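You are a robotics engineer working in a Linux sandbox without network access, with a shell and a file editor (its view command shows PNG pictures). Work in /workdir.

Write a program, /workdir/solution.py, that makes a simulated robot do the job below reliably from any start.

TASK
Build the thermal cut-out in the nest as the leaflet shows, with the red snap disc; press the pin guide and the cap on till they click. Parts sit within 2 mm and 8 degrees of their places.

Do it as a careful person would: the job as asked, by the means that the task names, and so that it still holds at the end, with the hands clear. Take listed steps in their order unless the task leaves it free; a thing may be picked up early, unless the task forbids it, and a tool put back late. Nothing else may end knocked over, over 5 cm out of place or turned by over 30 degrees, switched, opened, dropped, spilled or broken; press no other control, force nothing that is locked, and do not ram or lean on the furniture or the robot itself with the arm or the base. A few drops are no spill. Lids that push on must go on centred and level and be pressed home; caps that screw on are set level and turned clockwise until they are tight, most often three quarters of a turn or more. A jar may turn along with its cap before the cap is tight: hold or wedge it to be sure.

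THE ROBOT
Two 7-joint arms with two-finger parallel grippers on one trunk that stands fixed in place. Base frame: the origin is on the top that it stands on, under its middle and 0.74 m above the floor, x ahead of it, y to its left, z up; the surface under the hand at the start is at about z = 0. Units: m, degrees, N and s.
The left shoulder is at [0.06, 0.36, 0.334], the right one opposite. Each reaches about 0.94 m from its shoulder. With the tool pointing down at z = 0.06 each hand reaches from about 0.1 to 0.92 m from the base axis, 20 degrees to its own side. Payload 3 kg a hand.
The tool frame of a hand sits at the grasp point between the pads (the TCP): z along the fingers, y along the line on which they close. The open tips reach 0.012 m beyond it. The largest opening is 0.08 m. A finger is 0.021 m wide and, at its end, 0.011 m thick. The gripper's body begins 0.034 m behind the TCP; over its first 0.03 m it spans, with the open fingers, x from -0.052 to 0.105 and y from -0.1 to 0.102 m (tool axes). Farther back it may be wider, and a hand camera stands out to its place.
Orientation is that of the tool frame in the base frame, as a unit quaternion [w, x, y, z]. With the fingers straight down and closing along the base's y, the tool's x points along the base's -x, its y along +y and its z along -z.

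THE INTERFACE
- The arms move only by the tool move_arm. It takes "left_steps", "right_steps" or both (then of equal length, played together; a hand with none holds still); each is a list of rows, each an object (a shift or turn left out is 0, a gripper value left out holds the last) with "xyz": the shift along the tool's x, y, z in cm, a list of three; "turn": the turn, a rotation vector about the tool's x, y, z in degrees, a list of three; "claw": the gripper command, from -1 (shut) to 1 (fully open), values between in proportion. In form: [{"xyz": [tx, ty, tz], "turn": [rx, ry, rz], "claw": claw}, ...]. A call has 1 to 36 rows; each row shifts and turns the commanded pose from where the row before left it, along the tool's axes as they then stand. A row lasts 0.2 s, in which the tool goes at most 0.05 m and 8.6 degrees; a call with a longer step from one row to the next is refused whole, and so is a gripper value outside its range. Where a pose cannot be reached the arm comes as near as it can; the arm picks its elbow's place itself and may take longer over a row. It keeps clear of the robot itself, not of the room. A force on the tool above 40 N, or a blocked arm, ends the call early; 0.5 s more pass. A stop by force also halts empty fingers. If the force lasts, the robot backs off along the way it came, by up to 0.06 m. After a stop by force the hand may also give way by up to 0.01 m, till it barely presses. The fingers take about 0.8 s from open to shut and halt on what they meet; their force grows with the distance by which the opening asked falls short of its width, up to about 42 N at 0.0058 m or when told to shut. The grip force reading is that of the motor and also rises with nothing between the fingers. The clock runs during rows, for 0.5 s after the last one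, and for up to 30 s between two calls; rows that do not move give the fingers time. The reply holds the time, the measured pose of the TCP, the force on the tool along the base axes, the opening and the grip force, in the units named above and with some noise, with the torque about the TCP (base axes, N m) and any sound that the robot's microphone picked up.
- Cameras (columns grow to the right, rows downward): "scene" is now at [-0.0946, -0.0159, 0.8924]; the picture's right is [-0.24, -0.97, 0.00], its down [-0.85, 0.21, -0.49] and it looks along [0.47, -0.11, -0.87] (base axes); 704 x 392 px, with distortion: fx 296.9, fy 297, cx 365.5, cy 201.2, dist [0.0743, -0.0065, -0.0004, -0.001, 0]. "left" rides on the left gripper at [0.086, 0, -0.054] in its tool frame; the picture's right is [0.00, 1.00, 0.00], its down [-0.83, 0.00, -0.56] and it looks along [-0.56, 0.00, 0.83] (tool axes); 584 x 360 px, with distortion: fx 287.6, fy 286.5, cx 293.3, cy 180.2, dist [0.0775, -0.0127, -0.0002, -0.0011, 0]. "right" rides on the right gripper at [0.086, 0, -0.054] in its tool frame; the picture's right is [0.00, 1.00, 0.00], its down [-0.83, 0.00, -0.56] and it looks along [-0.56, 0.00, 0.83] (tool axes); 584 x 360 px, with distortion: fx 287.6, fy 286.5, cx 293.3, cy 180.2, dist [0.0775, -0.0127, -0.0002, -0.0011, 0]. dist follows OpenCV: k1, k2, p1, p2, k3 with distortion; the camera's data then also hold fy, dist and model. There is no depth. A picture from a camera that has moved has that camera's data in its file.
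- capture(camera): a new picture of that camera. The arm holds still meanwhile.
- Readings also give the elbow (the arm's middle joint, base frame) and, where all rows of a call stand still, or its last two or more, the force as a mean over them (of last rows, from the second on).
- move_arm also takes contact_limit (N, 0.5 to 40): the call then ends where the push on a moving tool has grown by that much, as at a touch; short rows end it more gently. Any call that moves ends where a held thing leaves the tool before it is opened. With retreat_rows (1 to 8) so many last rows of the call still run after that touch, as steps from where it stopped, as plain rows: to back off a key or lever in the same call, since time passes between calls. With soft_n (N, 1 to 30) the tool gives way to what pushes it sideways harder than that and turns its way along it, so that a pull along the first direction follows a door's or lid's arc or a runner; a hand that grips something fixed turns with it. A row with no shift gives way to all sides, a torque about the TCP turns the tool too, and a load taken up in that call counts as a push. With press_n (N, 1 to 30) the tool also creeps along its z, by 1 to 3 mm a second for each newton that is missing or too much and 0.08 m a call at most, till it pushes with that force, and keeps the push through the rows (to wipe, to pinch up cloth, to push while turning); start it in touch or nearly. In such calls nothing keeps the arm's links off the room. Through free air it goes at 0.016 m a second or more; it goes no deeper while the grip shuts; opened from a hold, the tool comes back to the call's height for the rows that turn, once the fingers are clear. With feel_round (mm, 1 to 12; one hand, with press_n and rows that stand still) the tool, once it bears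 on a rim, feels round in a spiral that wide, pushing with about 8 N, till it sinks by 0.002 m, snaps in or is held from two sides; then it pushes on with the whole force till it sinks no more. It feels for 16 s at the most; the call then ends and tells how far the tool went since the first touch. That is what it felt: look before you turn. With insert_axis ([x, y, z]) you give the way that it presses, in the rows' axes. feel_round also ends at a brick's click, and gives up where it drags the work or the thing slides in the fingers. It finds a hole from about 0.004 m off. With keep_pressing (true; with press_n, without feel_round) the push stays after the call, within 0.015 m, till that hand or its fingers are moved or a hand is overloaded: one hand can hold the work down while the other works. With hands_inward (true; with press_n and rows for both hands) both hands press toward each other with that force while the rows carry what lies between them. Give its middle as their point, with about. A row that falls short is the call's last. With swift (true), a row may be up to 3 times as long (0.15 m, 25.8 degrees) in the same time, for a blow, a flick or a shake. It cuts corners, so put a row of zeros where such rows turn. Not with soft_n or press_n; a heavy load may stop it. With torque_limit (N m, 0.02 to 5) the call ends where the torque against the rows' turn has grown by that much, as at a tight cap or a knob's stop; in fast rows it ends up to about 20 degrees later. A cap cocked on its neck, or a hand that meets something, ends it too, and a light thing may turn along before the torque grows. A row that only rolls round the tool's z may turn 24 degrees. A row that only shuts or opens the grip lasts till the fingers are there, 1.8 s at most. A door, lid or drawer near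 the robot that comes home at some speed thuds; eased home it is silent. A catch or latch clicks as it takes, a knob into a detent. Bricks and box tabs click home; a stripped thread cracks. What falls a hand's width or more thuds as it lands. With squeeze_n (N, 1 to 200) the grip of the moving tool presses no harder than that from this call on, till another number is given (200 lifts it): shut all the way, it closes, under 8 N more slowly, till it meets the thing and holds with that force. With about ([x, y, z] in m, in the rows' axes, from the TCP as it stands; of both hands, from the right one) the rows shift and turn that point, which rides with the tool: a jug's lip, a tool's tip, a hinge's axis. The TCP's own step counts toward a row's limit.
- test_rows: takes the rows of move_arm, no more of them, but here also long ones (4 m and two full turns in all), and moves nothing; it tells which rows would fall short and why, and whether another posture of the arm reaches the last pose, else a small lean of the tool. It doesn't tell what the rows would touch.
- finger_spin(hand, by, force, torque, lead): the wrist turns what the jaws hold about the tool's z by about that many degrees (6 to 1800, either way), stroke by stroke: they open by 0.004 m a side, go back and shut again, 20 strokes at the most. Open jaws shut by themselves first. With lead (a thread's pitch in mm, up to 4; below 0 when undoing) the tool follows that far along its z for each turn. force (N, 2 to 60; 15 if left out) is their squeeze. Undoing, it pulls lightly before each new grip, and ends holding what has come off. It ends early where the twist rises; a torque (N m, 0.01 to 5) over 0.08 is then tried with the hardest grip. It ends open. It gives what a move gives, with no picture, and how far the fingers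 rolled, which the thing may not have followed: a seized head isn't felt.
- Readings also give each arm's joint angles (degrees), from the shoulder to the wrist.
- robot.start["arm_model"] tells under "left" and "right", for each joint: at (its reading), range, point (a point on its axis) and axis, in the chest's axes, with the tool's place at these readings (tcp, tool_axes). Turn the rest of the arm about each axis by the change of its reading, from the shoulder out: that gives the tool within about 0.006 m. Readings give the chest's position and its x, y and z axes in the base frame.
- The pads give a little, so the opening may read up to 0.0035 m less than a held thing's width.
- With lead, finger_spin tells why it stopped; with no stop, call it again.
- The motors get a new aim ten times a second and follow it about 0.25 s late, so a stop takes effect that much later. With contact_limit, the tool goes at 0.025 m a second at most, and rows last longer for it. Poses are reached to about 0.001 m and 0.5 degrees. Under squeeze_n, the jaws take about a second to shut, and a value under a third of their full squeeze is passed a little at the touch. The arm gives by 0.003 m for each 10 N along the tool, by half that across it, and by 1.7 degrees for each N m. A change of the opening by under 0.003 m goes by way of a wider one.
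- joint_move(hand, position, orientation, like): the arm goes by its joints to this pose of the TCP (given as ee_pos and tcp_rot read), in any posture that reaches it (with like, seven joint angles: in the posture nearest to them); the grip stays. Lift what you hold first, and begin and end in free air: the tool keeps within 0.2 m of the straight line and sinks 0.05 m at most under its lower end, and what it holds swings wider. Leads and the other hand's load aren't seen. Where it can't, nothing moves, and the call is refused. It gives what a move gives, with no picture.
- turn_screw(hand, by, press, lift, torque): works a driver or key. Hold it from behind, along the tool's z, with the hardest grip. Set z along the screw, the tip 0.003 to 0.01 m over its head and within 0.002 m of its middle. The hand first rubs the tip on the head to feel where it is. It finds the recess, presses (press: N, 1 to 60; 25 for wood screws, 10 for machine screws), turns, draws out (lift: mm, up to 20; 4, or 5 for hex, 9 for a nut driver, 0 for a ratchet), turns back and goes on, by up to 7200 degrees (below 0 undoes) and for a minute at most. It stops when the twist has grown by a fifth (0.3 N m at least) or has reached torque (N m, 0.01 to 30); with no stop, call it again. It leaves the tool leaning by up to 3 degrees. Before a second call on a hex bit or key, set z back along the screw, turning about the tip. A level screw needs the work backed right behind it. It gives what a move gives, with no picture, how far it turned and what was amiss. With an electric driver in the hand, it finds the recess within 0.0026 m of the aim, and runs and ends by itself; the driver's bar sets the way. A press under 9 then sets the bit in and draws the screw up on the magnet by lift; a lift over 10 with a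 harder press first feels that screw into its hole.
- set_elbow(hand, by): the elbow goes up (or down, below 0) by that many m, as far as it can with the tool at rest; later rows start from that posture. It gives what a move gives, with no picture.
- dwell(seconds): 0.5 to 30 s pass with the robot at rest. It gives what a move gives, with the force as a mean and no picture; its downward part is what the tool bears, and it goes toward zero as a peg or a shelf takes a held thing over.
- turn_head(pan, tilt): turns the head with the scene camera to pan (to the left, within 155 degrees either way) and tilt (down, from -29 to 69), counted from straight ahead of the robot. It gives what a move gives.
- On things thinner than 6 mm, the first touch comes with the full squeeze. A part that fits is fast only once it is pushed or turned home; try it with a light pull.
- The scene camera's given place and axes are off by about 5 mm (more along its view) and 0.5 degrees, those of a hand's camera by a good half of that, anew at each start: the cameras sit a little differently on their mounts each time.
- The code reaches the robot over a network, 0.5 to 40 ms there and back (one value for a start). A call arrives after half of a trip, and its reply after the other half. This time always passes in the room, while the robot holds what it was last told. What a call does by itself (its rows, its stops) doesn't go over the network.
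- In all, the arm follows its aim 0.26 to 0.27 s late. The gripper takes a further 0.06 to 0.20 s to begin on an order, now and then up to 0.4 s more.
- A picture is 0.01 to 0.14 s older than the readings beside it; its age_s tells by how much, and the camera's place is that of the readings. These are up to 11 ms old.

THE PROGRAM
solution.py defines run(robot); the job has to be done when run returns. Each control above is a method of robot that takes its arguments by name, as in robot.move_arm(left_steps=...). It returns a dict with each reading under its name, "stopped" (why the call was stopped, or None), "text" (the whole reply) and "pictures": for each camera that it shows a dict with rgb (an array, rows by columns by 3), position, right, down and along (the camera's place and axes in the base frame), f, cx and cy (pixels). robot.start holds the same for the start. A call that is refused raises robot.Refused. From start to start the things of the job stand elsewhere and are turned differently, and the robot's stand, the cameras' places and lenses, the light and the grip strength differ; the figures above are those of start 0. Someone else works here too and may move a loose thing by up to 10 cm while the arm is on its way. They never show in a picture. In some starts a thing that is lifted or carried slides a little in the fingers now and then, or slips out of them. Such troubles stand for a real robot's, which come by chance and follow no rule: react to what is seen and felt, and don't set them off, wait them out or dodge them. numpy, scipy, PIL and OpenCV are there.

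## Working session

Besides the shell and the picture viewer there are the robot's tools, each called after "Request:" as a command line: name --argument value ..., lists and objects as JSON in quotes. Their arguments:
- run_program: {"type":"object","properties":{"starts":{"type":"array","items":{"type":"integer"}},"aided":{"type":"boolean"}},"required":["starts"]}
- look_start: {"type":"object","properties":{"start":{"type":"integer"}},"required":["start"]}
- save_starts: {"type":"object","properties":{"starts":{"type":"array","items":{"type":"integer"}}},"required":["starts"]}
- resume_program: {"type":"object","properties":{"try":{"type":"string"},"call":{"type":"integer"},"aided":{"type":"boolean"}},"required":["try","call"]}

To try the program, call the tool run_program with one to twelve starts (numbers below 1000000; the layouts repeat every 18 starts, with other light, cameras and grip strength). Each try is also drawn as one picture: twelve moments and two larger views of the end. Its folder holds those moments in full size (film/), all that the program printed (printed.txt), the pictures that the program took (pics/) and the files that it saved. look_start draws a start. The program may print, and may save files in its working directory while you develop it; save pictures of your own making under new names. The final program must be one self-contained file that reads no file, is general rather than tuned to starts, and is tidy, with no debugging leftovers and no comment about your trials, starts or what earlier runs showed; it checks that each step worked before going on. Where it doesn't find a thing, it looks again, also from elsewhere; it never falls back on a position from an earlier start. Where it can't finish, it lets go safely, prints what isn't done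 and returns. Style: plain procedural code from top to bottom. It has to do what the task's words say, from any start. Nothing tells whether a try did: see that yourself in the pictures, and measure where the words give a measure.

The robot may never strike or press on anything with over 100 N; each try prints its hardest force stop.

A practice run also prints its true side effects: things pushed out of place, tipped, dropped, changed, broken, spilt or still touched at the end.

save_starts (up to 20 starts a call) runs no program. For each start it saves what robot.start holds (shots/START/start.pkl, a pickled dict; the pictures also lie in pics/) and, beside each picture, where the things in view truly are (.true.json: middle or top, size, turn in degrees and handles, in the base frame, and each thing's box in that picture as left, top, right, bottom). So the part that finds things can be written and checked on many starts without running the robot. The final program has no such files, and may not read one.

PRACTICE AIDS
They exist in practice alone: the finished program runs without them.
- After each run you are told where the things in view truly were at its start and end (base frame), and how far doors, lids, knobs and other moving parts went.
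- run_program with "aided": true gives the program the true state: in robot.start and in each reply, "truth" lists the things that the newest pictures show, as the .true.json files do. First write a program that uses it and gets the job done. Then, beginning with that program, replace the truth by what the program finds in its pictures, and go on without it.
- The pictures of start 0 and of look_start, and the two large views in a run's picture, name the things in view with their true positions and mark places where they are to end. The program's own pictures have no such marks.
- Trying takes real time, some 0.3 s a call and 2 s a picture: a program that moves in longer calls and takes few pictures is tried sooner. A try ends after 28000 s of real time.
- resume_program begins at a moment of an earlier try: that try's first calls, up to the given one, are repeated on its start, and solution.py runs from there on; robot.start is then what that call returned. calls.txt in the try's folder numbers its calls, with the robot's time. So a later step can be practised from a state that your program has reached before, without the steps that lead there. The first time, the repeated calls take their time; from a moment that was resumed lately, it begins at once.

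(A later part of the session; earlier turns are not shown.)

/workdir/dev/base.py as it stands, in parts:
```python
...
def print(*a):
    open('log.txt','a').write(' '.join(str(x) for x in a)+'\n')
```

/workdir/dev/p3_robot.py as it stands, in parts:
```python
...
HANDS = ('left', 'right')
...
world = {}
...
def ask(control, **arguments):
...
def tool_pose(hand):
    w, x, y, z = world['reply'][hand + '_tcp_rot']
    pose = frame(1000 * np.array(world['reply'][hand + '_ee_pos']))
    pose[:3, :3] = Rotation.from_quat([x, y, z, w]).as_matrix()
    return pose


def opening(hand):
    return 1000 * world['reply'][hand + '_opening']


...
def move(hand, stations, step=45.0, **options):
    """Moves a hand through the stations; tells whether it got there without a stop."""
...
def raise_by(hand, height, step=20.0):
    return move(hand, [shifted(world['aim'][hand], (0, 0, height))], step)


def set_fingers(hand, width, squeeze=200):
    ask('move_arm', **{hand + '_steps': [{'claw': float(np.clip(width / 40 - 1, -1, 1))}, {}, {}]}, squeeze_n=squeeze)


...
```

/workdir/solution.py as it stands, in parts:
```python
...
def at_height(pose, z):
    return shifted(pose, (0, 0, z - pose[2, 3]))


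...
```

```bash
cd /workdir && cat dev/p4_routes.py dev/notes_dev.py dev/build.sh; cat dev/sum.py dev/endtruth.py dev/t10.py dev/t8.py dev/off2.py
```

```text
# ---------------------------------------------------------------- keeping clear of things

# The gripper's body, the box on its back, the camera and the wrist, as corners of boxes in the tool's frame.
HAND_BOXES = np.array([[(-28, -103, -110), (28, 103, -34)], [(-53, -20, -85), (-28, 20, -40)],
                       [(28, -20, -100), (106, 20, -56)], [(66, -20, -56), (92, 20, -40)],
                       [(-55, -55, -260), (55, 55, -110)]], float)

# The room that the fingers and what they hold need on a journey.
LOAD_BOX = np.array([[(-36, -45, -34), (36, 45, 22)]], float)

# Points on the axes of the arms' feet and of the mast, with the distance that a hand keeps from them.
POSTS = [(np.array([(*foot, z) for foot in ARM_FEET.values() for z in range(0, 91, 15)]), 98),
         (np.array([(0, 0, z) for z in range(0, 400, 15)], float), 32)]


def obstacles(left_out=None):
    """Points on all that stands on the table."""
    clouds = [apply(thing['pose'], EDGES[thing['kind']][::2, :3])
              for thing in world['loose'] + world['built'] if thing is not left_out]
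    if world['built']:
        clouds.append(apply(world['built'][0]['pose'], [(x, y, 4) for x in (-72, -63, 63, 72) for y in range(-12, 13, 4)]))
    if world['leaflet'] is not None:
        face = [(LEAFLET_LEAN * z - 7, y, z) for z in np.linspace(0, LEAFLET_HEIGHT, 34)
                for y in np.linspace(-LEAFLET_WIDTH / 2 - 16, LEAFLET_WIDTH / 2 + 16, 46)]
        clouds.append(apply(world['leaflet'], face))
    clouds += [np.c_[world['clutter'], np.full(len(world['clutter']), z)] for z in (5, 30, 55, 80)]
    return np.vstack(clouds)


def distance_to(boxes, tool, points):
    """How near any of the points comes to boxes that ride with the tool."""
    local = apply(invert(tool), points)
    return min(np.linalg.norm(local - local.clip(low, high), axis=1).min(initial=999.0) for low, high in boxes)


def clearance(tool, fingers, points):
    """How near a hand with these fingers comes to any of the points; 0 if it meets the table or the robot."""
    lowest = tool[2, 3] + (HAND_BOXES * tool[2, :3]).min(1).sum(1).min()
    if lowest < 4 or any(distance_to(HAND_BOXES, tool, axis) < radius for axis, radius in POSTS):
        return 0.0
    return distance_to([*fingers, *HAND_BOXES], tool, points)


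def at_height(pose, z):
    return shifted(pose, (0, 0, z - pose[2, 3]))


def routes(hand, start, end, left_out=None):
    """Lists of stations that lead up, across and down to the end with the hand clear of everything."""
    points = obstacles(left_out)
    top = max([24.0] + [apply(thing['pose'], EDGES[thing['kind']][:, :3])[:, 2].max() for thing in world['built']])
    aside = np.array([np.clip(min(start[0, 3], end[0, 3]), 250, 300), (start[1, 3] + end[1, 3]) / 2])
    for height in (top + 34, 170, 330):
        up, over = (at_height(pose, max(height, pose[2, 3])) for pose in (start, end))
        ways = [[up, over]]
        for place in (aside, start[:2, 3], end[:2, 3]):
            via = [*place, max(up[2, 3], over[2, 3])]
            ways.append([up, shifted(up, via - up[:3, 3]), shifted(over, via - over[:3, 3]), over])
        for way in ways:
            if all(clearance(pose, LOAD_BOX, points) > 9 for pose in path(hand, way, 25.0, 12.0)):
                yield way + [end]


def find_route(hand, end, left_out=None, before=()):
    """The stations of a clear route that the arm can follow, beginning with those given; None if there is none."""
    for way in routes(hand, before[-1] if before else world['aim'][hand], end, left_out):
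        verdict = rehearse(hand, [*before, *way])
        if 'fall short' not in verdict:
            return [*before, *way]
        if 'no clear posture' in verdict:
            break
    return None


def travel(hand, end, left_out=None):
    """Takes a hand to a pose by a clear route; tells whether it got there."""
    way = find_route(hand, end, left_out)
    return way is not None and move(hand, way)


def twisted(hand):
    """Whether the arm has wandered far from its upright posture."""
    joints = world['reply'][hand + '_joint angles']
    return abs(joints[2]) > 60 or abs(joints[0]) > 115


def unfold(hand):
    """Frees an arm that finds no route: the hand rises, and leaves its shoulder where it is folded up close to it."""
    outward = world['aim'][hand][:2, 3] - ARM_FEET[hand]
    radius = np.linalg.norm(outward)
    shift = outward / radius * np.clip(370 - radius, 0, 100)
    note('unfold', hand, pp(world['aim'][hand]), shift)
    move(hand, [shifted(world['aim'][hand], (*shift, max(150 - world['aim'][hand][2, 3], 20)))], 5.0, contact_limit=10)
    raise_by(hand, max(360 - world['aim'][hand][2, 3], 0))


def park(hand):
    """Takes a hand up and out of the way, and sets its arm upright."""
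    place = pointing_down((360, 420 * SIDE[hand], 360))
    if apart(world['aim'][hand], place) > 5 and not travel(hand, place):
        unfold(hand)
    if twisted(hand) or apart(world['aim'][hand], place) > 5:
        note('joint move', hand, world['reply'][hand + '_joint angles'])
        try:
            ask('joint_move', hand=hand, position=(place[:3, 3] / 1000).tolist(), orientation=[0, 0, 1, 0],
                like=[-8, -45, 0, 157, 0, 68, -8])
        except world['robot'].Refused as refusal:
            print(f'The {hand} arm could not be parked: {refusal}')
        world['aim'][hand] = tool_pose(hand)
        note('   now', world['reply'][hand + '_joint angles'])


def make_room_for(hand):
    park(HANDS[1 - HANDS.index(hand)])


# ---------------------------------------------------------------- surveying the table

# Tool places, yaws and leans from which the left hand surveys the table; the right one takes their mirror images.
# The later rounds are for things that the first doesn't show.
SURVEY_ROUNDS = [[((395, 170, 295), 0, 25), ((231, 160, 287), 0, 34)],
                 [((490, 330, 310), 0, 34), ((400, 20, 300), 0, 34), ((260, 120, 295), -70, 10)],
                 [((300, 60, 300), -120, 5), ((350, 300, 300), -20, 34), ((470, 180, 305), 0, 30)]]


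def survey_pictures(hand, spots):
    make_room_for(hand)
    set_fingers(hand, 0)
    views = []
    for (x, y, z), yaw, lean in spots:
        if travel(hand, pointing_down((x, y * SIDE[hand], z), yaw * SIDE[hand], lean)):
            views.append(look(hand))
    if views and hand not in world['table']:
        world['table'][hand] = table_tint(views)
        for view in views:
            view['table'] = world['table'][hand]
    return views


def overlap(thing, other):
    """Whether the middle of one thing lies within the outline of another."""
    return any((np.abs(apply(invert(a['pose']), b['pose'][:3, 3])[:2]) < EDGES[a['kind']][:, :2].max(0) + 6).all()
               for a, b in ((thing, other), (other, thing)))


def choose_things(candidates, wanted):
    """The most credible candidates for the wanted kinds; those near the nest are preferred."""
    def merit(thing):
        far = world['built'] and apart(thing['pose'], world['built'][0]['pose']) > 340
        doubted = any(kind == thing['kind'] and apart(pose, thing['pose']) < 12 for kind, pose in world['mistaken'])
        return thing['credit'] * (0.6 if far else 1.0) * (0.6 if doubted else 1.0)

    chosen = []
    for thing in sorted(candidates, key=merit, reverse=True):
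        count = sum(other['kind'] == thing['kind'] for other in chosen)
        if count < wanted.count(thing['kind']) and merit(thing) > 0.3:
            if not any(overlap(thing, other) for other in chosen + world['built'][:1]):
                chosen.append(thing)
    return chosen


def survey(wanted):
    """Looks over the table, from more and more places, till it has found things of all the wanted kinds."""
    views, sightings = [], []
    for spots in SURVEY_ROUNDS:
        new = [view for hand in HANDS for view in survey_pictures(hand, spots)]
        views += new
        leaflet = find_leaflet(views)
        world['leaflet'] = world['leaflet'] if leaflet is None else leaflet
        sightings += [found for view in new for found in find_parts(view, set(wanted), world['leaflet'])]
        things = choose_things(merge_sightings(sightings, views, world['leaflet']), wanted)
        note('survey', [(t['kind'], pp(t['pose'])[[0, 1, 3]].round().tolist(), round(t['credit'], 2)) for t in things])
        if sum(thing['kind'] != 'spare disc' for thing in things) == len(wanted) - wanted.count('spare disc'):
            break
    if world['built']:
        world['clutter'] = find_clutter(views, world['leaflet'], things + world['built'])
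    return things


def fit_camera(views, given, nest):
    """Fits a camera's pose on its hand and the nest's pose to pictures of the empty nest."""
    free = np.eye(6)[[0, 1, 5]]
    sigmas, total = np.array([3, 3, 4, 0.4, 0.4, 0.4, 30, 30, 30.0]), np.zeros(9)
    fits = [locate(view, 'nest', nest, 16, 4)[0] for view in views]
    for reach in (3, 3, 3, 2, 2):
        matches = [match_edges(view, 'nest', pose, reach) for view, pose in zip(views, fits)]

        def residuals(step):
            mount, pose = given @ motion((total + step)[:6]), nest @ motion((total + step)[6:] @ free)
            return np.concatenate([((project(view, apply(pose, points), view['tool'] @ mount) - targets) * normals).sum(1)
                                   for view, (points, targets, normals, _, _) in zip(views, matches)])

        width = 0.25 * reach if total.any() else 5.0
        total = total + robust_step(residuals, np.concatenate([m[3] for m in matches]) / 3, sigmas, total, width)
        fits = [nest @ motion(total[6:] @ free)] * len(views)
        for view in views:
            view['camera'] = view['tool'] @ given @ motion(total[:6])
    return given @ motion(total[:6]), fits[0], min(edge_score(view, 'nest', fits[0]) for view in views)


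def calibrate(hand, nest):
    """Looks at the nest from several sides to learn how the hand's camera really sits."""
    make_room_for(hand)
    set_fingers(hand, 80)
    outward = nest['pose'][:2, 3] - ARM_FEET[hand]
    middle = np.degrees(np.arctan2(outward[1], outward[0])) - 45 * SIDE[hand]
    views = []
    for turn, offset in ((-120, (10, 30, 110)), (-40, (-20, -60, 180)), (40, (10, 20, 80)), (120, (-30, 50, 140))):
        yaw = middle + turn * SIDE[hand]
        place = apply(frame(nest['pose'][:3, 3], yaw), offset)
        for extra in (0, 40, 80):
            if travel(hand, pointing_down(place + [*(extra * outward / np.linalg.norm(outward)), extra], yaw)):
                views.append(look(hand))
                break
    if len(views) < 2:
        raise Unfinished(f'the {hand} hand cannot look at the nest')
    world['mount'][hand], nest['pose'], score = fit_camera(views, world['mount'][hand], nest['pose'])
    note('calibrated', hand, len(views), difference(np.eye(4), world['mount'][hand]), pp(nest['pose']), score)
    if score < 0.3:
        raise Unfinished(f'the {hand} camera does not show the nest clearly')


import pickle, time
np.set_printoptions(precision=2, suppress=True, linewidth=200)
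DEV = {'calls': 0, 'views': 0, 't0': time.time()}


def note(*a):
    t = world['reply']['time_s'] if 'reply' in world else 0
    open('log.txt', 'a').write('[%d %.0fs %.0fw] ' % (DEV['calls'], t, time.time() - DEV['t0']) + ' '.join(('%.2f' % x if isinstance(x, float) else str(x)) for x in a) + '\n')


def note_reply(control, arguments, reply):
    DEV['calls'] += 1
    DEV['last'] = reply
    open('replies.txt', 'a').write('%d %s %s\n%s\n' % (DEV['calls'], control, {k: (v if 'steps' not in k else len(v)) for k, v in arguments.items()}, reply['text']))
    if reply.get('stopped') and 'as much as was asked' not in reply['stopped']:
        note('   stopped:', reply['stopped'])
    for key in reply:
        if 'sound' in key or 'hear' in key:
            note('   sound:', key, reply[key])
    if reply.get('truth'):
        DEV['truth'] = reply['truth']


def note_view(view):
    DEV['views'] += 1
    small = {k: v for k, v in view.items() if k not in ('image', 'maps')}
    small['rgb'] = DEV['last']['pictures'][view['hand']]['rgb']
    small['truth'] = DEV['last'].get('truth')
    pickle.dump(small, open('v%03d.pkl' % DEV['calls'], 'wb'))


def pp(pose):
    return np.r_[pose[:3, 3], yaw_of(pose), np.degrees(np.arccos(np.clip(abs(pose[2, 2]), 0, 1)))].round(2)


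def note_test(hand, text, end):
    if 'every row' not in text:
        note('   test', hand, pp(end), text[text.find('short: ') + 7:][:260])


NAMES = {'ceramic body': 'body', 'terminal block': 'terminal', 'contact bridge': 'bridge', 'red snap disc': 'disc', 'blue snap disc': 'spare disc', 'pin guide': 'guide', 'sensing cap': 'cap'}


def note_truth(kind, pose):
    c = apply(pose, [(0, 0, {'body': 11.5, 'terminal': 7.25, 'bridge': 7, 'guide': 6.25, 'disc': 4, 'cap': 6}[kind])])[0]
    ts = [t for t in DEV.get('truth', []) if NAMES.get(t['name']) == kind]
    if ts:
        t = min(ts, key=lambda t: np.linalg.norm(np.array(t['centre']) * 1000 - c))
        note('   truth', kind, pose[:3, :3].T @ (np.array(t['centre']) * 1000 - c), 'tilt', t.get('tilt'), 'yaw', wrap(t['yaw'] - yaw_of(pose), PERIOD[kind] or 1))


def note_lost(hand):
    raise_by(hand, 80)
    look(hand)
    note('   truth', [(t['name'], t['centre'], t.get('tilt'), t['yaw']) for t in DEV.get('truth', []) if t['name'] in NAMES])
#!/bin/bash
# usage: build.sh part...   (dev build with notes)
cd /workdir/dev; cat "$@" notes_dev.py > ../solution.py; python3 -m py_compile ../solution.py
import sys,glob,re
W=int(sys.argv[2]) if len(sys.argv)>2 else 170
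for d in sorted(glob.glob(f'/workdir/runs/{sys.argv[1]}*')):
    try: L=open(d+'/log.txt').read().split('\n')
    except: continue
    print('==',d.split('/')[-1],[l for l in L if l][-1][:40],'| lowers',sum('lowered' in l for l in L),'placed',sum('placed' in l for l in L),'plans',sum('] plan' in l for l in L),'failed tests',sum('  test' in l for l in L))
    for l in L:
        show=any(k in l for k in ('LOST','UNFIN','aside','found again','set down','unfold','RECOV')) or ('no plan' in l and 'body 0' not in l) or ('sound' in l and 'snap' not in l) or ('stopped' in l and 'left the tool' not in l)
        m=re.search(r'held (\w+) opening \S+ sag (\S+) (\S+)',l)
        if m: show=abs(float(m[2]))>=1.5 or float(m[3])<.36
        m=re.search(r'\] (hover|placed|calibrated) .* (\S+)$',l)
        if m: show=float(m[2])<.45
        m=re.search(r'\] placed .*\] \[(.*?)\]',l)
        if m:
            v=[float(x) for x in m[1].split()]; show|=max(map(abs,v[:2]))>1.5 or abs(v[5])>4.5
        m=re.search(r'pressed (\d+) \[(.*?)\]',l)
        if m: show=int(m[1])>16 or 'False' in l
        if show: print('  ',re.sub(r'\s+',' ',re.sub(r' \d+s \d+w\]',']',l))[:W])
import sys; sys.path.insert(0,'dev')
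from off2 import *
for pat in sys.argv[1:]:
  for d in sorted(glob.glob(f'runs/{pat}*')):
    run=d.split('/')[1]
    n=numbers(run+'/')[-1] if 0 else sorted(int(os.path.basename(f)[1:-4]) for f in glob.glob(d+'/v*.pkl'))[-1]
    v=pickle.load(open(d+'/v%03d.pkl'%n,'rb'))
    print(run,[(t['name'].split()[-1],t['foot_top_z'],t['tilt']) for t in v['truth'] or [] if t['name'] in('sensing cap','pin guide','red snap disc')])
import sys; sys.path.insert(0,'dev')
from off2 import *
run=sys.argv[1]
for n in map(int,sys.argv[2:]):
    v=load(run,n)
    print(n,pp(v['tool']))
    for t in v['truth'] or []:
        print('   ',t)
import sys,glob,pickle,cv2,numpy as np
# t8.py zoom run:n run:n ...   zoom 0 = whole picture, 1 = around the fingers
z=int(sys.argv[1]); ims=[]
for a in sys.argv[2:]:
    run,n=a.split(':'); n=int(n)
    run=run.replace('_','_start')
    v=pickle.load(open(glob.glob(f'/workdir/runs/{run}/v{n:03d}.pkl')[0],'rb'))
    im=v['rgb'].copy(); h,w=im.shape[:2]
    if z: im=cv2.resize((255*(im[h-170:,w//2-95:w//2+95]/255.)**.75).astype(np.uint8),(380,340),interpolation=cv2.INTER_CUBIC)
    else: im=cv2.resize(im,(520,320))
    cv2.putText(im,a,(5,20),0,0.6,(255,255,0),2); ims.append(im)
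c=4 if z else 3
while len(ims)%c: ims.append(0*ims[0])
cv2.imwrite('/workdir/m1.png',np.vstack([np.hstack(ims[i:i+c]) for i in range(0,len(ims),c)])[...,::-1])
import pickle,glob,json,sys,time,os
for f in ('p0_head','p1_vision','p2_find','p3_robot','p4_routes','p5_task'):
    exec(compile(open(f'/workdir/dev/{f}.py').read(),f,'exec'))
np.set_printoptions(precision=2,suppress=True,linewidth=170)
def note(*a): pass
def pp(pose): return np.r_[pose[:3, 3], yaw_of(pose), np.degrees(np.arccos(np.clip(abs(pose[2, 2]), 0, 1)))].round(2)
def load(run,n):
    v=pickle.load(open(glob.glob(f'/workdir/runs/{run}*/v{n:03d}.pkl')[0],'rb'))
    v['image']=cv2.GaussianBlur(v['rgb'].astype(np.float32),(0,0),0.7); v['maps']={}
    return v
def numbers(run): return sorted(int(os.path.basename(f)[1:-4]) for f in glob.glob(f'/workdir/runs/{run}*/v*.pkl'))
def overlay(v,items,centre=None,half=(100,75),zoom=4,gamma=0.8,matches=False):
    c=project(v,(items[0][1][:3,3] if centre is None else np.array(centre,float))[None])[0]
    x0,y0=int(c[0]-half[0]),int(c[1]-half[1])
    M=np.array([[zoom,0,-x0*zoom+(zoom-1)/2],[0,zoom,-y0*zoom+(zoom-1)/2]],float)
    im=cv2.warpAffine((255*(v['rgb']/255.)**gamma).astype(np.uint8),M,(2*half[0]*zoom,2*half[1]*zoom),flags=cv2.INTER_CUBIC)
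    keep=v['blockers']
    for i,(k,p) in enumerate(items):
        v['blockers']=[(SHAPES[a],b) for j,(a,b) in enumerate(items) if j!=i]
        _,px,_=visible_edges(v,k,p)
        for q in px: cv2.circle(im,tuple(np.rint((M@[*q,1])*16).astype(int)),16,[(255,0,0),(0,255,0),(0,128,255),(255,0,255)][i%4],-1,cv2.LINE_AA,4)
    v['blockers']=keep
    return im
def save(name,ims,cols=2):
    while len(ims)%cols: ims.append(0*ims[0])
    cv2.imwrite(name,np.vstack([np.hstack(ims[i:i+cols]) for i in range(0,len(ims),cols)])[...,::-1])
```

```bash
cd /workdir && for r in 018_start1 018_start4 018_start6; do echo == $r; tail -22 runs/$r/log.txt | cut -c1-200; done; for r in 014_start2 014_start3; do echo == $r; tail -14 runs/$r/log.txt | cut -c1-200; done; grep -n "def press_home" -A32 dev/sol_014.py
```

```text
== 018_start1
[408 440s 659w] placed disc [249.78  10.21  42.     0.07   0.  ] [-0.57  0.01  0.    0.    0.   -0.  ] 0.64
[412 446s 669w] plan cap left [ 267.56 -106.37   15.1  -120.      0.  ] cost 0.91
[417 452s 677w]    seen cap [ 268.43 -106.25    0.     -0.      0.  ] moved 0.87 score 0.70 0.70
[422 456s 682w] hover cap [ 268.15 -106.25    0.     -0.      0.  ] [-0.28  0.    0.    0.    0.    0.  ] 0.67
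[425 459s 685w]    settled 2 [ 0.59  0.52 -1.    0.    0.   -0.1 ]
[427 462s 688w]    settled 1 [ 0.01 -0.29 -0.4   0.    0.   -0.1 ]
[428 463s 689w] gripped cap opening 39.60 [ 0.08  0.24 -0.7   0.    0.    0.1 ]
[433 467s 698w] held cap opening 39.50 sag 1.00 0.66
[433 467s 698w]    truth cap [-0.26 -0.73 -1.6 ] tilt 0 yaw 0.00
[433 467s 699w] carrier [ 0.32  0.25  0.    0.    0.   -0.02] 0.62
[436 471s 705w]    settled 2 [ 0.13 -0.   -0.3   0.    0.   -0.07]
[437 472s 708w] lowered [0. 0.] [-0.65  0.3  -6.    0.    0.    0.07] [0.7, -0.6, 0.9]
[438 474s 710w] lowered [0. 0.] [-0.65  0.3  -6.    0.    0.    0.07] [0.8, 0.2, 0.2]
[441 475s 715w] held cap opening 39.50 sag 1.00 0.73
[441 475s 715w]    truth cap [-0.56 -1.03 -1.4 ] tilt 0 yaw 0.00
[447 481s 724w]    settled 5 [-0.13 -0.2  -0.2   0.    0.   -0.07]
[448 484s 728w] lowered [0.2 0. ] [ 0.61 -0.31 -2.9   0.    0.    0.07] [-0.3, -0.2, 0.5]
[452 489s 733w]    settled 0 [-0.35  0.11 -0.9   0.    0.   -0.15]
[453 491s 735w]    sound: heard snap
[454 494s 740w] pressed 16 [-0.5   0.61 -1.3  -0.2  -0.11  0.25] [0.1, 2.1, 16.2] True
[458 498s 745w] placed cap [249.62   8.17  42.     0.07   0.  ] [-0.8  -1.47  0.    0.    0.    0.  ] 0.58
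[460 502s 749w] end
== 018_start4
[498 604s 849w]    truth disc [0.09 0.06 0.  ] tilt 0 yaw 0.16
[498 604s 849w] carrier [ 0.22  0.47  0.    0.    0.   -0.31] 0.67
[502 609s 854w]    settled 3 [ 0.15 -0.27  0.2   0.12  0.08 -0.13]
[503 611s 856w] lowered [0. 0.] [ 0.35  0.24 -0.1   0.04  0.47  0.06] [0.7, 0.4, 0.9]
[508 616s 862w] placed disc [250.63   9.28  42.    29.97   0.  ] [ 0.33 -0.27  0.    0.    0.   -0.  ] 0.81
[510 616s 867w] plan cap left [ 365.13 -121.28   15.1  -135.      0.  ] cost 0.84
[515 624s 872w]    seen cap [ 366.36 -121.44    0.     -0.      0.  ] moved 1.24 score 0.72 0.72
[520 627s 877w] hover cap [ 365.38 -122.4     0.     -0.      0.  ] [-0.98 -0.97  0.    0.    0.    0.  ] 0.71
[521 628s 878w]    settled 0 [-0.22  0.34  0.8   0.12  0.3   0.18]
[524 632s 882w]    settled 2 [ 0.41 -0.44  0.2  -0.04  0.11 -0.23]
[525 634s 883w] gripped cap opening 39.40 [-0.41  0.44 -0.1   0.04 -0.11  0.23]
[530 638s 890w] held cap opening 39.40 sag -0.50 0.57
[530 638s 890w]    truth cap [-0.12  0.2  -0.1 ] tilt 0 yaw -0.27
[530 638s 890w] carrier [ 0.03  0.45  0.    0.    0.   -0.1 ] 0.64
[534 642s 896w]    settled 3 [-0.31  0.13 -0.2  -0.01  0.15 -0.49]
[535 644s 899w] lowered [0. 0.] [-0.52  0.3  -4.3   0.01 -0.15  0.49] [0.3, 0.1, 0.9]
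[540 650s 905w]    settled 1 [ 0.43 -0.6  -0.    0.02  0.16 -0.01]
[541 653s 907w]    sound: heard snap
[542 656s 912w] pressed 16 [-0.96  0.53 -1.5  -0.02 -0.16  0.01] [-2.8, 4.9, 17.0] True
[543 659s 916w] pressed 22 [-1.3   0.42 -1.4  -0.04 -0.32  0.01] [-3.6, 3.0, 21.6] True
[547 662s 920w] placed cap [250.26   8.58  42.    30.19   0.  ] [-0.27 -0.52  0.    0.    0.   -0.  ] 0.51
[549 666s 924w] end
== 018_start6
[357 439s 612w] held disc opening 28.20 sag 0.00 0.66
[357 439s 612w]    truth disc [-0.5  -0.32  0.2 ] tilt 0 yaw -0.26
[357 439s 612w] carrier [ 1.69  0.22  0.    0.    0.   -0.25] 0.75
[360 442s 615w]    settled 2 [ 0.07  0.16 -0.3  -0.23 -0.19 -0.03]
[361 445s 618w] lowered [0. 0.] [0.44 0.74 0.11 0.23 0.19 0.03] [0.6, -0.1, 0.4]
[366 450s 624w] placed disc [298.85 -40.1   42.    89.8    0.  ] [-0.64  0.72  0.    0.    0.    0.  ] 0.83
[370 453s 634w] plan cap left [ 191.07 -145.66   15.1  -105.      0.  ] cost 0.39
[375 463s 641w]    seen cap [ 190.97 -145.12    0.     -0.      0.  ] moved 0.55 score 0.68 0.68
[380 466s 646w] hover cap [ 190.9  -145.09    0.     -0.      0.  ] [-0.07  0.03  0.    0.    0.    0.  ] 0.68
[387 473s 652w]    settled 5 [ 0.1  -0.44 -0.    0.04  0.32 -0.11]
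[388 475s 654w]    settled 0 [-0.04 -0.19 -0.7   0.04  0.32 -0.11]
[389 476s 655w] gripped cap opening 39.50 [ 0.09  0.39  0.7  -0.04 -0.32  0.11]
[394 480s 663w] held cap opening 39.50 sag 0.00 0.48
[394 480s 663w]    truth cap [-0.37 -0.78 -0.3 ] tilt 0 yaw 0.09
[394 480s 663w] carrier [-0.18 -0.32  0.    0.    0.   -0.26] 0.53
[401 488s 672w]    settled 5 [-0.08  0.25 -0.2  -0.02 -0.16 -0.27]
[402 490s 676w] lowered [0. 0.] [ 0.26  0.11 -4.6   0.02  0.16  0.27] [1.4, 0.8, -0.5]
[406 495s 680w]    settled 0 [-0.    0.11 -0.7   0.02  0.16 -0.05]
[407 497s 683w]    sound: heard snap
[408 500s 689w] pressed 16 [ 0.01  0.3  -1.3   0.07 -0.09  0.05] [-2.7, 4.0, 14.6] True
[412 504s 695w] placed cap [299.94 -41.63  42.    -0.21   0.  ] [-0.17 -0.3   0.    0.    0.    0.  ] 0.52
[414 508s 698w] end
== 014_start2
[407 470s 632w]    seen cap [ 414.89 -167.      0.     -0.      0.  ] moved 0.95 score 0.74 0.74
[412 474s 636w] hover cap [ 414.9  -166.59    0.     -0.      0.  ] [0.   0.41 0.   0.   0.   0.  ] 0.78
[414 476s 638w]    settled 1 [ 0.49  0.08 -0.3   0.11  0.04 -0.23]
[415 478s 639w]    settled 0 [ 0.28  0.01 -0.1   0.11  0.04 -0.23]
[418 480s 643w] gripped cap opening 40.00 in hand [-0.28  0.23  0.1  -0.11 -0.04  0.23] 0.65
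[423 486s 652w] held cap opening 40.00 [ 0.2  0.3  0.  -0.  -0.   0. ] 0.63
[423 486s 652w]    truth cap [ 0.23 -0.55  0.2 ] tilt 0 yaw -0.45
[423 486s 652w] carrier [-0.18 -0.37  0.    0.    0.   -0.1 ] 0.74
[426 489s 655w]    settled 2 [ 0.04 -0.2   0.2  -0.27 -0.06  0.15]
[427 491s 658w] lowered [0. 0.] [-0.39  1.15 -4.5   0.11  0.04 -0.15] [-1.0, 0.1, -0.2]
[428 493s 661w]    sound: heard snap
[428 493s 661w] pressed 12 [-0.64  0.14  2.4   0.22 -0.19 -0.15] [-2.2, -1.1, 8.9] True
[434 500s 668w] placed cap [300.06  60.05  42.    59.62   0.  ] [ 0.23 -0.31  0.    0.    0.    0.  ] 0.81
[436 503s 671w] end
== 014_start3
[358 424s 605w]    seen cap [375.85 -73.67   0.    -0.     0.  ] moved 1.14 score 0.63 0.63
[363 427s 609w] hover cap [375.76 -72.3    0.    -0.     0.  ] [-0.08  1.37  0.    0.    0.    0.  ] 0.56
[365 429s 611w]    settled 1 [ 0.5   0.14 -0.1   0.    0.    0.  ]
[367 432s 615w]    settled 1 [-0.3   0.14 -0.1   0.    0.    0.  ]
[370 434s 619w] gripped cap opening 39.90 in hand [-0.2   0.17  0.2   0.    0.16 -0.  ] 0.49
[375 439s 625w] held cap opening 39.90 [ 0.14  0.23  0.    0.   -0.    0.  ] 0.63
[375 439s 625w]    truth cap [-0.21 -0.45  0.3 ] tilt 0 yaw 0.10
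[375 439s 626w] carrier [ 0.56 -0.29  0.    0.    0.   -0.05] 0.70
[376 440s 627w]    settled 0 [ 0.13  0.09 -0.    0.02  0.21  0.19]
[377 442s 630w] lowered [0. 0.] [-0.21 -0.38 -4.5  -0.02 -0.21 -0.19] [0.0, 0.2, -0.2]
[378 444s 633w]    sound: heard snap
[378 444s 633w] pressed 12 [ 0.07 -0.44  0.   -0.06 -0.06 -0.19] [-3.0, -3.7, 11.6] True
[384 451s 641w] placed cap [300.38  60.71  42.    29.71   0.  ] [ 0.23 -0.21  0.    0.    0.    0.  ] 0.70
[386 455s 644w] end
1136:def press_home(hand, nominal):
1137-    """Presses the held part down till it has clicked and sits on its seat; tells whether it does."""
1138-    for force in (12, 17):
1139-        ask('move_arm', **{hand + '_steps': [{}] * 8}, press_n=force)
1140-        world['aim'][hand] = tool_pose(hand)
1141-        height = tool_pose(hand)[2, 3] - nominal[2, 3]
1142-        note('pressed', force, difference(nominal, tool_pose(hand)), world['reply'][hand + '_wrist_force'], world['clicked'])
1143-        if world['clicked'] and height < 1.2:
1144-            move(hand, [shifted(world['aim'][hand], (0, 0, 0.2 * force))], 1.0)
1145-            return True
1146-    return False
1147-
1148-
1149-def put_in(option, held):
1150-    """Takes the held part to its seat and leaves it there; tells whether it sits as it should."""
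1151-    hand, kind = option['hand'], world['holding']['kind']
1152-    carrier, depth = carrier_of(kind), SEATS[kind][2]
1153-    nominal = carrier['pose'] @ option['seat'] @ invert(held)
1154-    if not (travel(hand, shifted(nominal, (0, 0, depth + 12))) and still_held()
1155-            and move(hand, [shifted(nominal, (0, 0, depth + 5))], 3.0, contact_limit=3) and still_held()):
1156-        return False
1157-    view = look(hand, blockers(world['built']))
1158-    pose, score = locate(view, kind, view['tool'] @ held, 2, 3)
1159-    slid = difference(view['tool'] @ held, pose)
1160-    note('held', kind, 'opening', opening(hand), slid, score)
1161-    note_truth(kind, view['tool'] @ held)
1162-    if np.linalg.norm(slid[:2]) > 1.2 or score < 0.35:
1163-        return False
1164-    held = invert(view['tool']) @ pose
1165-    view['blockers'] = blockers(without(world['built'], carrier)) + [(SHAPES[kind], pose)]
1166-    pose, score = refine(view, carrier['kind'], carrier['pose'], (0.5, 0.5, 0, 0, 0, 0.5))
1167-    note('carrier', difference(carrier['pose'], pose), score)
1168-    seat = pose @ option['seat']
```

```bash
cd /workdir && ls runs/018_start4 | head -20; python3 dev/endtruth.py 013 014 018; python3 - <<'E'
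import re
t=open('/workdir/runs/018_start4/replies.txt').read()
parts=re.split(r'\n(?=\d+ [a-z_]+ \{)',t)
for p in parts[-22:-4]:
    L=p.split('\n')
    print(L[0]); 
    for l in L[1:]:
        if l and not any(k in l for k in ('joint','elbow','chest','head pan','tcp_rot','torque')): print('     ',l[:230])
E
```

```text
calls.txt
film.png
log.txt
printed.txt
replies.txt
solution.py
v007.pkl
v011.pkl
v018.pkl
v022.pkl
v029.pkl
v033.pkl
v037.pkl
v041.pkl
v048.pkl
v052.pkl
v056.pkl
v060.pkl
v067.pkl
v071.pkl
013_start0 [('disc', [0.042, 0.05], 0), ('guide', [0.034, 0.047], 0), ('cap', [0.042, 0.054], 0)]
014_start1 [('disc', [0.0, 0.008], 0), ('guide', [0.0, 0.013], 0), ('cap', [0.0, 0.012], 0)]
014_start2 [('disc', [0.042, 0.05], 0), ('guide', [0.034, 0.047], 0), ('cap', [0.042, 0.054], 0)]
014_start3 [('disc', [0.042, 0.05], 0), ('guide', [0.034, 0.047], 0), ('cap', [0.042, 0.054], 0)]
014_start4 [('disc', [0.0, 0.008], 0), ('guide', [0.016, 0.029], 0), ('cap', [0.0, 0.012], 0)]
014_start5 [('disc', [0.042, 0.05], 0), ('guide', [0.034, 0.047], 0), ('cap', [0.042, 0.054], 0)]
014_start8 [('disc', [0.0, 0.008], 0), ('guide', [0.0, 0.013], 0), ('cap', [0.0, 0.012], 0)]
018_start1 [('disc', [0.042, 0.051], 2), ('guide', [0.034, 0.047], 0), ('cap', [0.043, 0.056], 0)]
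018_start12 [('disc', [0.042, 0.05], 0), ('guide', [0.034, 0.047], 0), ('cap', [0.043, 0.056], 0)]
018_start14 [('disc', [0.0, 0.008], 0), ('guide', [0.0, 0.013], 0), ('cap', [0.0, 0.012], 0)]
018_start16 [('disc', [0.0, 0.008], 0), ('guide', [0.0, 0.013], 0), ('cap', [0.0, 0.012], 0)]
018_start4 [('disc', [0.042, 0.05], 0), ('guide', [0.034, 0.047], 0), ('cap', [0.043, 0.056], 0)]
018_start6 [('disc', [0.042, 0.05], 0), ('guide', [0.034, 0.047], 0), ('cap', [0.043, 0.056], 0)]
018_start8 [('disc', [0.042, 0.05], 0), ('guide', [0.034, 0.047], 0), ('cap', [0.043, 0.056], 0)]
018_start9 [('disc', [0.042, 0.05], 0), ('guide', [0.034, 0.047], 0), ('cap', [0.043, 0.056], 0)]
528 move_arm {'left_steps': 3, 'contact_limit': 3}
      time_s: 636.8
      left_ee_pos: [0.2512, 0.0085, 0.0701]
      left_wrist_force: [0.1, -0.1, 0.1]
      left_opening: 0.0394
      left_grip_force: 45.0
      right_ee_pos: [0.3605, -0.4212, 0.3611]
      right_wrist_force: [-0.1, -0.1, 0.2]
      right_opening: 0.0215
      right_grip_force: 0.1
529 dwell {'seconds': 0.5}
      time_s: 637.8
      left_ee_pos: [0.2511, 0.0085, 0.0703]
      left_wrist_force: [-0.3, -0.2, 0.1]
      left_mean force: [0.0, -0.02, 0.07]
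      left_opening: 0.0394
      left_grip_force: 45.0
      right_ee_pos: [0.3605, -0.4212, 0.3611]
      right_wrist_force: [0.8, -0.2, -0.2]
      right_mean force: [-0.04, -0.08, 0.01]
      right_opening: 0.0215
      right_grip_force: 0.0
530 capture {'camera': 'left'}
      taken
531 move_arm {'left_steps': 1}
      time_s: 639.3
      left_ee_pos: [0.2511, 0.0086, 0.0681]
      left_wrist_force: [0.2, -0.3, 0.8]
      left_opening: 0.0394
      left_grip_force: 44.9
      right_ee_pos: [0.3605, -0.4212, 0.3611]
      right_wrist_force: [-0.4, 0.0, 0.5]
      right_opening: 0.0215
      right_grip_force: 0.1
532 move_arm {'left_steps': 2}
      time_s: 640.3
      left_ee_pos: [0.25, 0.0096, 0.068]
      left_wrist_force: [0.2, 0.5, -0.7]
      left_opening: 0.0394
      left_grip_force: 44.5
      right_ee_pos: [0.3605, -0.4211, 0.3611]
      right_wrist_force: [0.6, 0.1, 0.0]
      right_opening: 0.0215
      right_grip_force: 0.0
533 move_arm {'left_steps': 2}
      time_s: 641.2
      left_ee_pos: [0.2502, 0.0083, 0.0681]
      left_wrist_force: [0.4, 0.3, -0.5]
      left_opening: 0.0394
      left_grip_force: 44.5
      right_ee_pos: [0.3605, -0.4212, 0.3611]
      right_wrist_force: [0.8, -0.4, 0.3]
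      right_opening: 0.0215
      right_grip_force: 0.0
534 move_arm {'left_steps': 2}
      time_s: 642.2
      left_ee_pos: [0.2501, 0.0091, 0.068]
      left_wrist_force: [-0.3, 0.3, -0.6]
      left_opening: 0.0394
      left_grip_force: 45.5
      right_ee_pos: [0.3605, -0.4211, 0.3611]
      right_wrist_force: [-0.4, -0.4, -0.1]
      right_opening: 0.0215
      right_grip_force: 0.0
535 move_arm {'left_steps': 13, 'contact_limit': 3}
      time_s: 644.5
      left_ee_pos: [0.2503, 0.0082, 0.0615]
      left_wrist_force: [0.3, 0.1, 0.9]
      left_opening: 0.0394
      left_grip_force: 44.5
      right_ee_pos: [0.3605, -0.4212, 0.3611]
      right_wrist_force: [0.0, 0.7, -0.5]
      right_opening: 0.0215
      right_grip_force: 0.1
      stopped in row 9 (left hand): the force on the tool changed by as much as was asked; the commanded pose now lies on the row's line, as far along as the tool got
536 move_arm {'left_steps': 3, 'squeeze_n': 200}
      time_s: 645.9
      left_ee_pos: [0.2491, 0.0086, 0.0615]
      left_wrist_force: [-0.5, -0.3, -0.4]
      left_mean force: [0.11, -0.32, 0.03]
      left_opening: 0.0473
      left_grip_force: 0.1
      right_ee_pos: [0.3605, -0.4212, 0.3611]
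      right_wrist_force: [0.7, 0.9, 0.0]
      right_mean force: [-0.14, -0.28, 0.26]
      right_opening: 0.0215
      right_grip_force: 0.0
537 move_arm {'left_steps': 3}
      time_s: 647.0
      left_ee_pos: [0.2505, 0.0095, 0.0919]
      left_wrist_force: [-0.3, -0.2, 0.1]
      left_opening: 0.0473
      left_grip_force: 0.1
      right_ee_pos: [0.3605, -0.4211, 0.3611]
      right_wrist_force: [0.3, 0.4, 0.2]
      right_opening: 0.0215
      right_grip_force: 0.1
538 move_arm {'left_steps': 3, 'squeeze_n': 200}
      time_s: 648.6
      left_ee_pos: [0.2505, 0.0094, 0.0918]
      left_wrist_force: [0.2, 0.5, -0.5]
      left_mean force: [-0.26, -0.22, -0.13]
      left_opening: 0.0225
      left_grip_force: 0.1
      right_ee_pos: [0.3605, -0.4212, 0.3611]
      right_wrist_force: [0.8, -0.9, -0.5]
      right_mean force: [0.07, 0.03, -0.11]
      right_opening: 0.0215
      right_grip_force: 0.0
539 move_arm {'left_steps': 2}
      time_s: 649.5
      left_ee_pos: [0.2495, 0.0104, 0.0757]
      left_wrist_force: [-0.3, 1.4, 0.2]
      left_opening: 0.0225
      left_grip_force: 0.0
      right_ee_pos: [0.3605, -0.4211, 0.3611]
      right_wrist_force: [0.4, -0.5, 0.2]
      right_opening: 0.0215
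      right_grip_force: 0.0
540 move_arm {'left_steps': 2}
      time_s: 650.5
      left_ee_pos: [0.2507, 0.0086, 0.0748]
      left_wrist_force: [-0.1, 0.8, -0.5]
      left_opening: 0.0225
      left_grip_force: 0.1
      right_ee_pos: [0.3605, -0.4211, 0.3611]
      right_wrist_force: [-0.1, 0.4, -1.4]
      right_opening: 0.0215
      right_grip_force: 0.0
541 move_arm {'left_steps': 11, 'contact_limit': 4}
      time_s: 652.8
      left_ee_pos: [0.2504, 0.0086, 0.0677]
      left_wrist_force: [0.6, -0.6, 0.2]
      left_opening: 0.0225
      left_grip_force: 0.1
      right_ee_pos: [0.3605, -0.4212, 0.3611]
      right_wrist_force: [0.6, 1.0, -0.2]
      right_opening: 0.0215
      right_grip_force: 0.1
      heard: snap
      stopped in row 9 (left hand): the force on the tool changed by as much as was asked; the commanded pose now lies on the row's line, as far along as the tool got
542 move_arm {'left_steps': 12, 'press_n': 16}
      time_s: 655.8
      left_ee_pos: [0.2505, 0.0081, 0.0673]
      left_wrist_force: [-2.8, 4.9, 17.0]
      left_mean force: [-2.7, 4.2, 15.48]
      left_opening: 0.0225
      left_grip_force: 0.1
      right_ee_pos: [0.3604, -0.4211, 0.3611]
      right_wrist_force: [0.3, -0.1, 0.0]
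      right_mean force: [0.0, -0.08, -0.02]
      right_opening: 0.0215
      right_grip_force: 0.0
543 move_arm {'left_steps': 12, 'press_n': 22}
      time_s: 658.7
      left_ee_pos: [0.2503, 0.0078, 0.0672]
      left_wrist_force: [-3.6, 3.0, 21.6]
      left_mean force: [-3.75, 3.72, 21.87]
      left_opening: 0.0225
      left_grip_force: 0.1
      right_ee_pos: [0.3604, -0.4212, 0.3611]
      right_wrist_force: [-0.4, -0.8, 0.3]
      right_mean force: [0.0, 0.04, 0.0]
      right_opening: 0.0215
      right_grip_force: 0.1
544 move_arm {'left_steps': 2}
      time_s: 659.7
      left_ee_pos: [0.2505, 0.009, 0.0788]
      left_wrist_force: [0.1, -0.5, -0.1]
      left_opening: 0.0225
      left_grip_force: 0.0
      right_ee_pos: [0.3604, -0.4212, 0.3611]
      right_wrist_force: [0.5, 0.0, -0.4]
      right_opening: 0.0215
      right_grip_force: 0.0
545 move_arm {'left_steps': 3, 'squeeze_n': 200}
      time_s: 661.4
      left_ee_pos: [0.2505, 0.0089, 0.0787]
      left_wrist_force: [0.5, 0.3, -0.2]
      left_mean force: [-0.05, -0.01, 0.02]
      left_opening: 0.0793
      left_grip_force: 0.0
      right_ee_pos: [0.3605, -0.4212, 0.3611]
      right_wrist_force: [0.7, -0.6, 0.2]
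      right_mean force: [-0.07, 0.06, 0.04]
      right_opening: 0.0215
      right_grip_force: 0.1
```

```bash
cd /workdir && cp solution.py dev/sol_018.py && cat > dev/e10.py <<'E'

VARIANT = 'B'
def show(tag, hand='left'):
    r = world['reply']
    print(tag, (tool_pose(hand)[:3, 3]).round(1), r[hand + '_wrist_force'], r.get('heard'), r.get('stopped'), opening(hand))
def truth(hand='left'):
    r = ask('capture', camera=hand)
    print([(t['name'], t['centre'], t['foot_top_z'], t['tilt']) for t in r['truth'] if t['name'] in ('sensing cap', 'pin guide', 'red snap disc')])
def run(robot):
    world.update(robot=robot, reply=robot.start, table={}, loose=[], built=[], holding=None)
    hand = 'left'
    world['aim'] = {h: tool_pose(h) for h in HANDS}
    show('start')
    if VARIANT == 'B':
        set_fingers(hand, 47); raise_by(hand, 20, 10.0); truth()
        set_fingers(hand, 22)
        move(hand, [at_height(world['aim'][hand], 72.0)], 10.0); show('above')
        ask('move_arm', left_steps=[{}] * 10, press_n=14); show('pressed')
        world['aim'][hand] = tool_pose(hand)
    if VARIANT == 'A':
        ask('move_arm', left_steps=[{}] * 8, press_n=12); show('pressed')
        world['aim'][hand] = tool_pose(hand)
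        raise_by(hand, 2.4, 1.0); show('eased')
        set_fingers(hand, 47); show('open')
    raise_by(hand, 20, 10.0)
    truth()
E
dev/build.sh p0_head.py p1_vision.py p2_find.py p3_robot.py e10.py; sed -n 530,540p runs/018_start4/calls.txt
```

```text
530 637.9 s capture
531 639.3 s move_arm
532 640.3 s move_arm
533 641.2 s move_arm
534 642.2 s move_arm
535 644.5 s move_arm
536 645.9 s move_arm
537 647.0 s move_arm
538 648.6 s move_arm
539 649.5 s move_arm
540 650.5 s move_arm
```

```bash
cd /workdir && grep -v "settled" runs/018_start14/log.txt | cut -c1-250 | sed -n 1,200p | awk 'NR<=12 || /plan|set down|unfold|placed|hover|joint|seen|stopped/' | head -70
```

```text
[23 21s 52w] survey [('nest', [247.0, 62.0, -90.0], 0.57)]
[42 54s 85w] calibrated left 4 [ 86.66   2.28 -59.98 -26.89 -27.02  86.98] [249.91  60.41   0.   -89.95   0.  ] 0.63
[43 54s 86w]    test left [360. 420. 360.  -0.   0.] row 1, 2 (row 1: the arm would meet the robot's body; short by 0.152 m and 6.0 degrees; another posture of the arm reaches the last pose)
[62 80s 112w] calibrated right 4 [ 86.55  -3.6  -56.63 -27.19 -27.09  86.78] [250.07  60.12   0.   -89.9    0.  ] 0.53
[64 85s 115w] no plan body 0
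[84 101s 213w] survey [('bridge', [339.0, -46.0, 8.0], 0.68), ('spare disc', [372.0, 22.0, -0.0], 0.67), ('cap', [206.0, -129.0, -0.0], 0.65), ('disc', [431.0, -39.0, -0.0], 0.65), ('body', [311.0, 241.0, -0.0], 0.54), ('guide', [122.0, 60.0, 29.0], 
[86 101s 233w] plan body right [311.36 240.92  20.1  179.69   0.  ] cost 1.74
[91 135s 242w]    seen body [311.   241.68   0.    -0.29   0.  ] moved 0.83 score 0.64 0.64
[96 138s 246w] hover body [311.3  241.41   0.    -0.21   0.  ] [ 0.29 -0.27  0.    0.    0.    0.08] 0.64
[101 145s 251w] gripped body opening 39.10 [-0.09  0.31 -0.1  -0.34  0.34 -0.44]
[106 150s 261w] held body opening 39.10 sag 0.00 0.53
[106 150s 261w]    truth body [ 0.49 -0.2  -0.3 ] tilt 0 yaw -0.49
[118 165s 275w] placed body [250.84  60.03  16.   -89.74   0.  ] [-0.05  0.77  0.    0.    0.    0.17] 0.66
[121 168s 279w]    test left [143.38 -56.19  14.1  -15.07   0.  ] row 2, 3 (row 2: joint 1, 2 at its end (1 is at the shoulder); short by 0.01 m and 0.0 degrees; another posture of the arm reaches the last pose)
[123 168s 281w] plan terminal left [143.38 -56.19  14.1  -15.07   0.  ] cost 1.37
[140 178s 304w]    seen cap [ 205.34 -130.85    0.     -0.      0.  ] moved 1.91 score 0.69 0.66
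[140 178s 305w]    seen guide [122.17  61.59   0.    28.4    0.  ] moved 1.66 score 0.60 0.60
[140 178s 306w]    seen terminal [130.84 -51.7    0.   -13.17   0.  ] moved 1.17 score 0.60 0.60
[140 178s 307w]    seen terminal [190.32 -20.58   0.   121.34   0.  ] moved 0.77 score 0.44 0.44
[145 183s 313w] hover terminal [130.06 -51.33   0.   -14.47   0.  ] [-0.85  0.18  0.    0.    0.   -1.3 ] 0.68
[192 194s 371w] unfold left [142.45 -54.53  14.1  -14.47   0.  ] [ 0. -0.]
[194 199s 374w] joint move left [120.3, 25.9, -32.2, 145.9, 48.9, 18.2, 28.9]
[199 214s 393w] set down terminal [-1.86  0.2   0.2  -0.1   0.13 -0.22]
[203 217s 396w] plan terminal left [142.45 -54.53  14.1  -14.47   0.  ] cost 1.36
[208 221s 403w]    seen terminal [132.77 -51.89   0.   -13.83   0.  ] moved 2.77 score 0.74 0.74
[208 221s 403w]    seen cap [ 205.31 -130.71    0.     -0.      0.  ] moved 0.14 score 0.85 0.83
[208 221s 403w]    seen guide [121.79  61.66   0.    28.65   0.  ] moved 0.38 score 0.60 0.60
[208 221s 404w]    seen terminal [190.16 -20.22   0.   119.81   0.  ] moved 0.39 score 0.56 0.56
[213 226s 410w] hover terminal [132.36 -51.97   0.   -14.06   0.  ] [-0.38 -0.18  0.    0.    0.   -0.23] 0.69
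[231 249s 438w] placed terminal [250.79  38.11  22.   -88.96   0.  ] [0.58 0.17 0.   0.   0.   0.9 ] 0.57
[233 253s 441w] joint move left [-134.5, 66.3, 137.5, 151.7, -38.4, 88.2, 27.0]
[236 259s 446w] plan terminal right [183.8   -9.11  14.1  119.81   0.  ] cost 4.05
[241 265s 453w]    seen guide [121.34  61.77   0.    29.38   0.  ] moved 0.47 score 0.60 0.32
[241 265s 454w]    seen terminal [189.76 -20.04   0.   120.99   0.  ] moved 0.44 score 0.76 0.76
[246 273s 466w] hover terminal [189.7  -20.61   0.   120.66   0.  ] [-0.45  0.35  0.    0.    0.   -0.33] 0.71
[254 283s 474w] plan terminal right [183.17  -9.59  14.1  120.66   0.  ] cost 5.05
[259 289s 481w]    seen guide [121.17  61.46   0.    29.37   0.  ] moved 0.65 score 0.58 0.31
[259 289s 482w]    seen terminal [189.57 -20.3    0.   121.     0.  ] moved 0.33 score 0.73 0.73
[264 296s 493w] hover terminal [189.59 -20.4    0.   120.74   0.  ] [-0.1   0.04  0.    0.    0.   -0.26] 0.70
[273 309s 508w] plan terminal left [183.05  -9.4   14.1  -59.26   0.  ] cost 5.42
[278 315s 516w]    seen cap [ 204.76 -130.2     0.     -0.      0.  ] moved 0.75 score 0.81 0.64
[278 315s 517w]    seen terminal [189.48 -20.16   0.   120.14   0.  ] moved 0.26 score 0.64 0.64
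[283 319s 523w] hover terminal [189.91 -20.65   0.   120.78   0.  ] [-0.64 -0.13  0.    0.    0.    0.64] 0.67
[291 328s 534w] plan terminal right [183.36  -9.65  14.1  120.78   0.  ] cost 6.05
[296 334s 542w]    seen guide [121.42  61.82   0.    29.3    0.  ] moved 0.41 score 0.59 0.32
[296 334s 543w]    seen terminal [189.76 -20.12   0.   120.74   0.  ] moved 0.55 score 0.71 0.71
[301 341s 552w] hover terminal [189.42 -20.35   0.   120.84   0.  ] [-0.02  0.41  0.    0.    0.    0.1 ] 0.72
[322 353s 576w]    test left [250.68  94.33  36.1   90.26   0.  ] row 5, 6 (row 5: joint 3, 7 at its end (1 is at the shoulder); short by 0.011 m and 3.0 degrees; another posture of the arm reaches the last pose)
[324 353s 578w]    test left [250.68  94.33  36.1   90.26   0.  ] row 6, 7 (row 6: joint 3, 7 at its end (1 is at the shoulder); short by 0.032 m and 1.0 degrees; another posture of the arm reaches the last pose)
[325 353s 579w]    test left [250.68  94.33  36.1   90.26   0.  ] row 6, 7 (row 6: joint 3, 7 at its end (1 is at the shoulder); short by 0.002 m and 4.0 degrees; another posture of the arm reaches the last pose)
[326 353s 580w] plan terminal left [182.86  -9.36  14.1  120.84   0.  ] cost 13.01
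[331 363s 589w]    seen guide [121.31  61.67   0.    29.07   0.  ] moved 0.48 score 0.65 0.35
[331 363s 590w]    seen terminal [189.5  -20.15   0.   120.96   0.  ] moved 0.21 score 0.78 0.78
[336 370s 601w] hover terminal [189.18 -20.11   0.   120.55   0.  ] [ 0.2   0.26  0.    0.    0.   -0.4 ] 0.74
[343 376s 607w] plan terminal left [182.67  -9.09  14.1  -59.45   0.  ] cost 6.42
[348 384s 615w]    seen cap [ 204.91 -130.46    0.     -0.      0.  ] moved 0.30 score 0.80 0.64
[348 384s 616w]    seen terminal [189.66 -20.32   0.   120.23   0.  ] moved 0.53 score 0.65 0.65
[353 388s 622w] hover terminal [190.2  -20.84   0.   121.06   0.  ] [-0.72 -0.2   0.    0.    0.    0.82] 0.65
[360 396s 630w] plan terminal right [183.6   -9.88  14.1  121.06   0.  ] cost 7.05
[365 403s 637w]    seen guide [121.04  61.63   0.    29.58   0.  ] moved 0.75 score 0.57 0.30
[365 403s 637w]    seen terminal [189.5  -20.14   0.   120.64   0.  ] moved 0.99 score 0.71 0.71
[370 411s 650w] hover terminal [189.69 -20.41   0.   120.99   0.  ] [-0.33 -0.03  0.    0.    0.    0.35] 0.71
[392 423s 678w]    test left [250.68  94.33  36.1   90.26   0.  ] row 5, 6 (row 5: joint 3, 7 at its end (1 is at the shoulder); short by 0.011 m and 3.0 degrees; another posture of the arm reaches the last pose)
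[394 423s 680w]    test left [250.68  94.33  36.1   90.26   0.  ] row 6, 7 (row 6: joint 3, 7 at its end (1 is at the shoulder); short by 0.032 m and 1.0 degrees; another posture of the arm reaches the last pose)
[395 423s 682w]    test left [250.68  94.33  36.1   90.26   0.  ] row 6, 7 (row 6: joint 3, 7 at its end (1 is at the shoulder); short by 0.002 m and 4.0 degrees; another posture of the arm reaches the last pose)
[396 423s 682w] plan terminal left [183.1   -9.44  14.1  120.99   0.  ] cost 14.00
[401 433s 693w]    seen guide [121.1   61.57   0.    28.9    0.  ] moved 0.70 score 0.65 0.38
[401 433s 695w]    seen terminal [189.33 -20.39   0.   120.91   0.  ] moved 0.36 score 0.79 0.79
[406 441s 706w] hover terminal [189.49 -20.32   0.   120.74   0.  ] [-0.02 -0.17  0.    0.    0.   -0.17] 0.76
[412 446s 712w] plan terminal left [182.95  -9.32  14.1  -59.26   0.  ] cost 7.42
```

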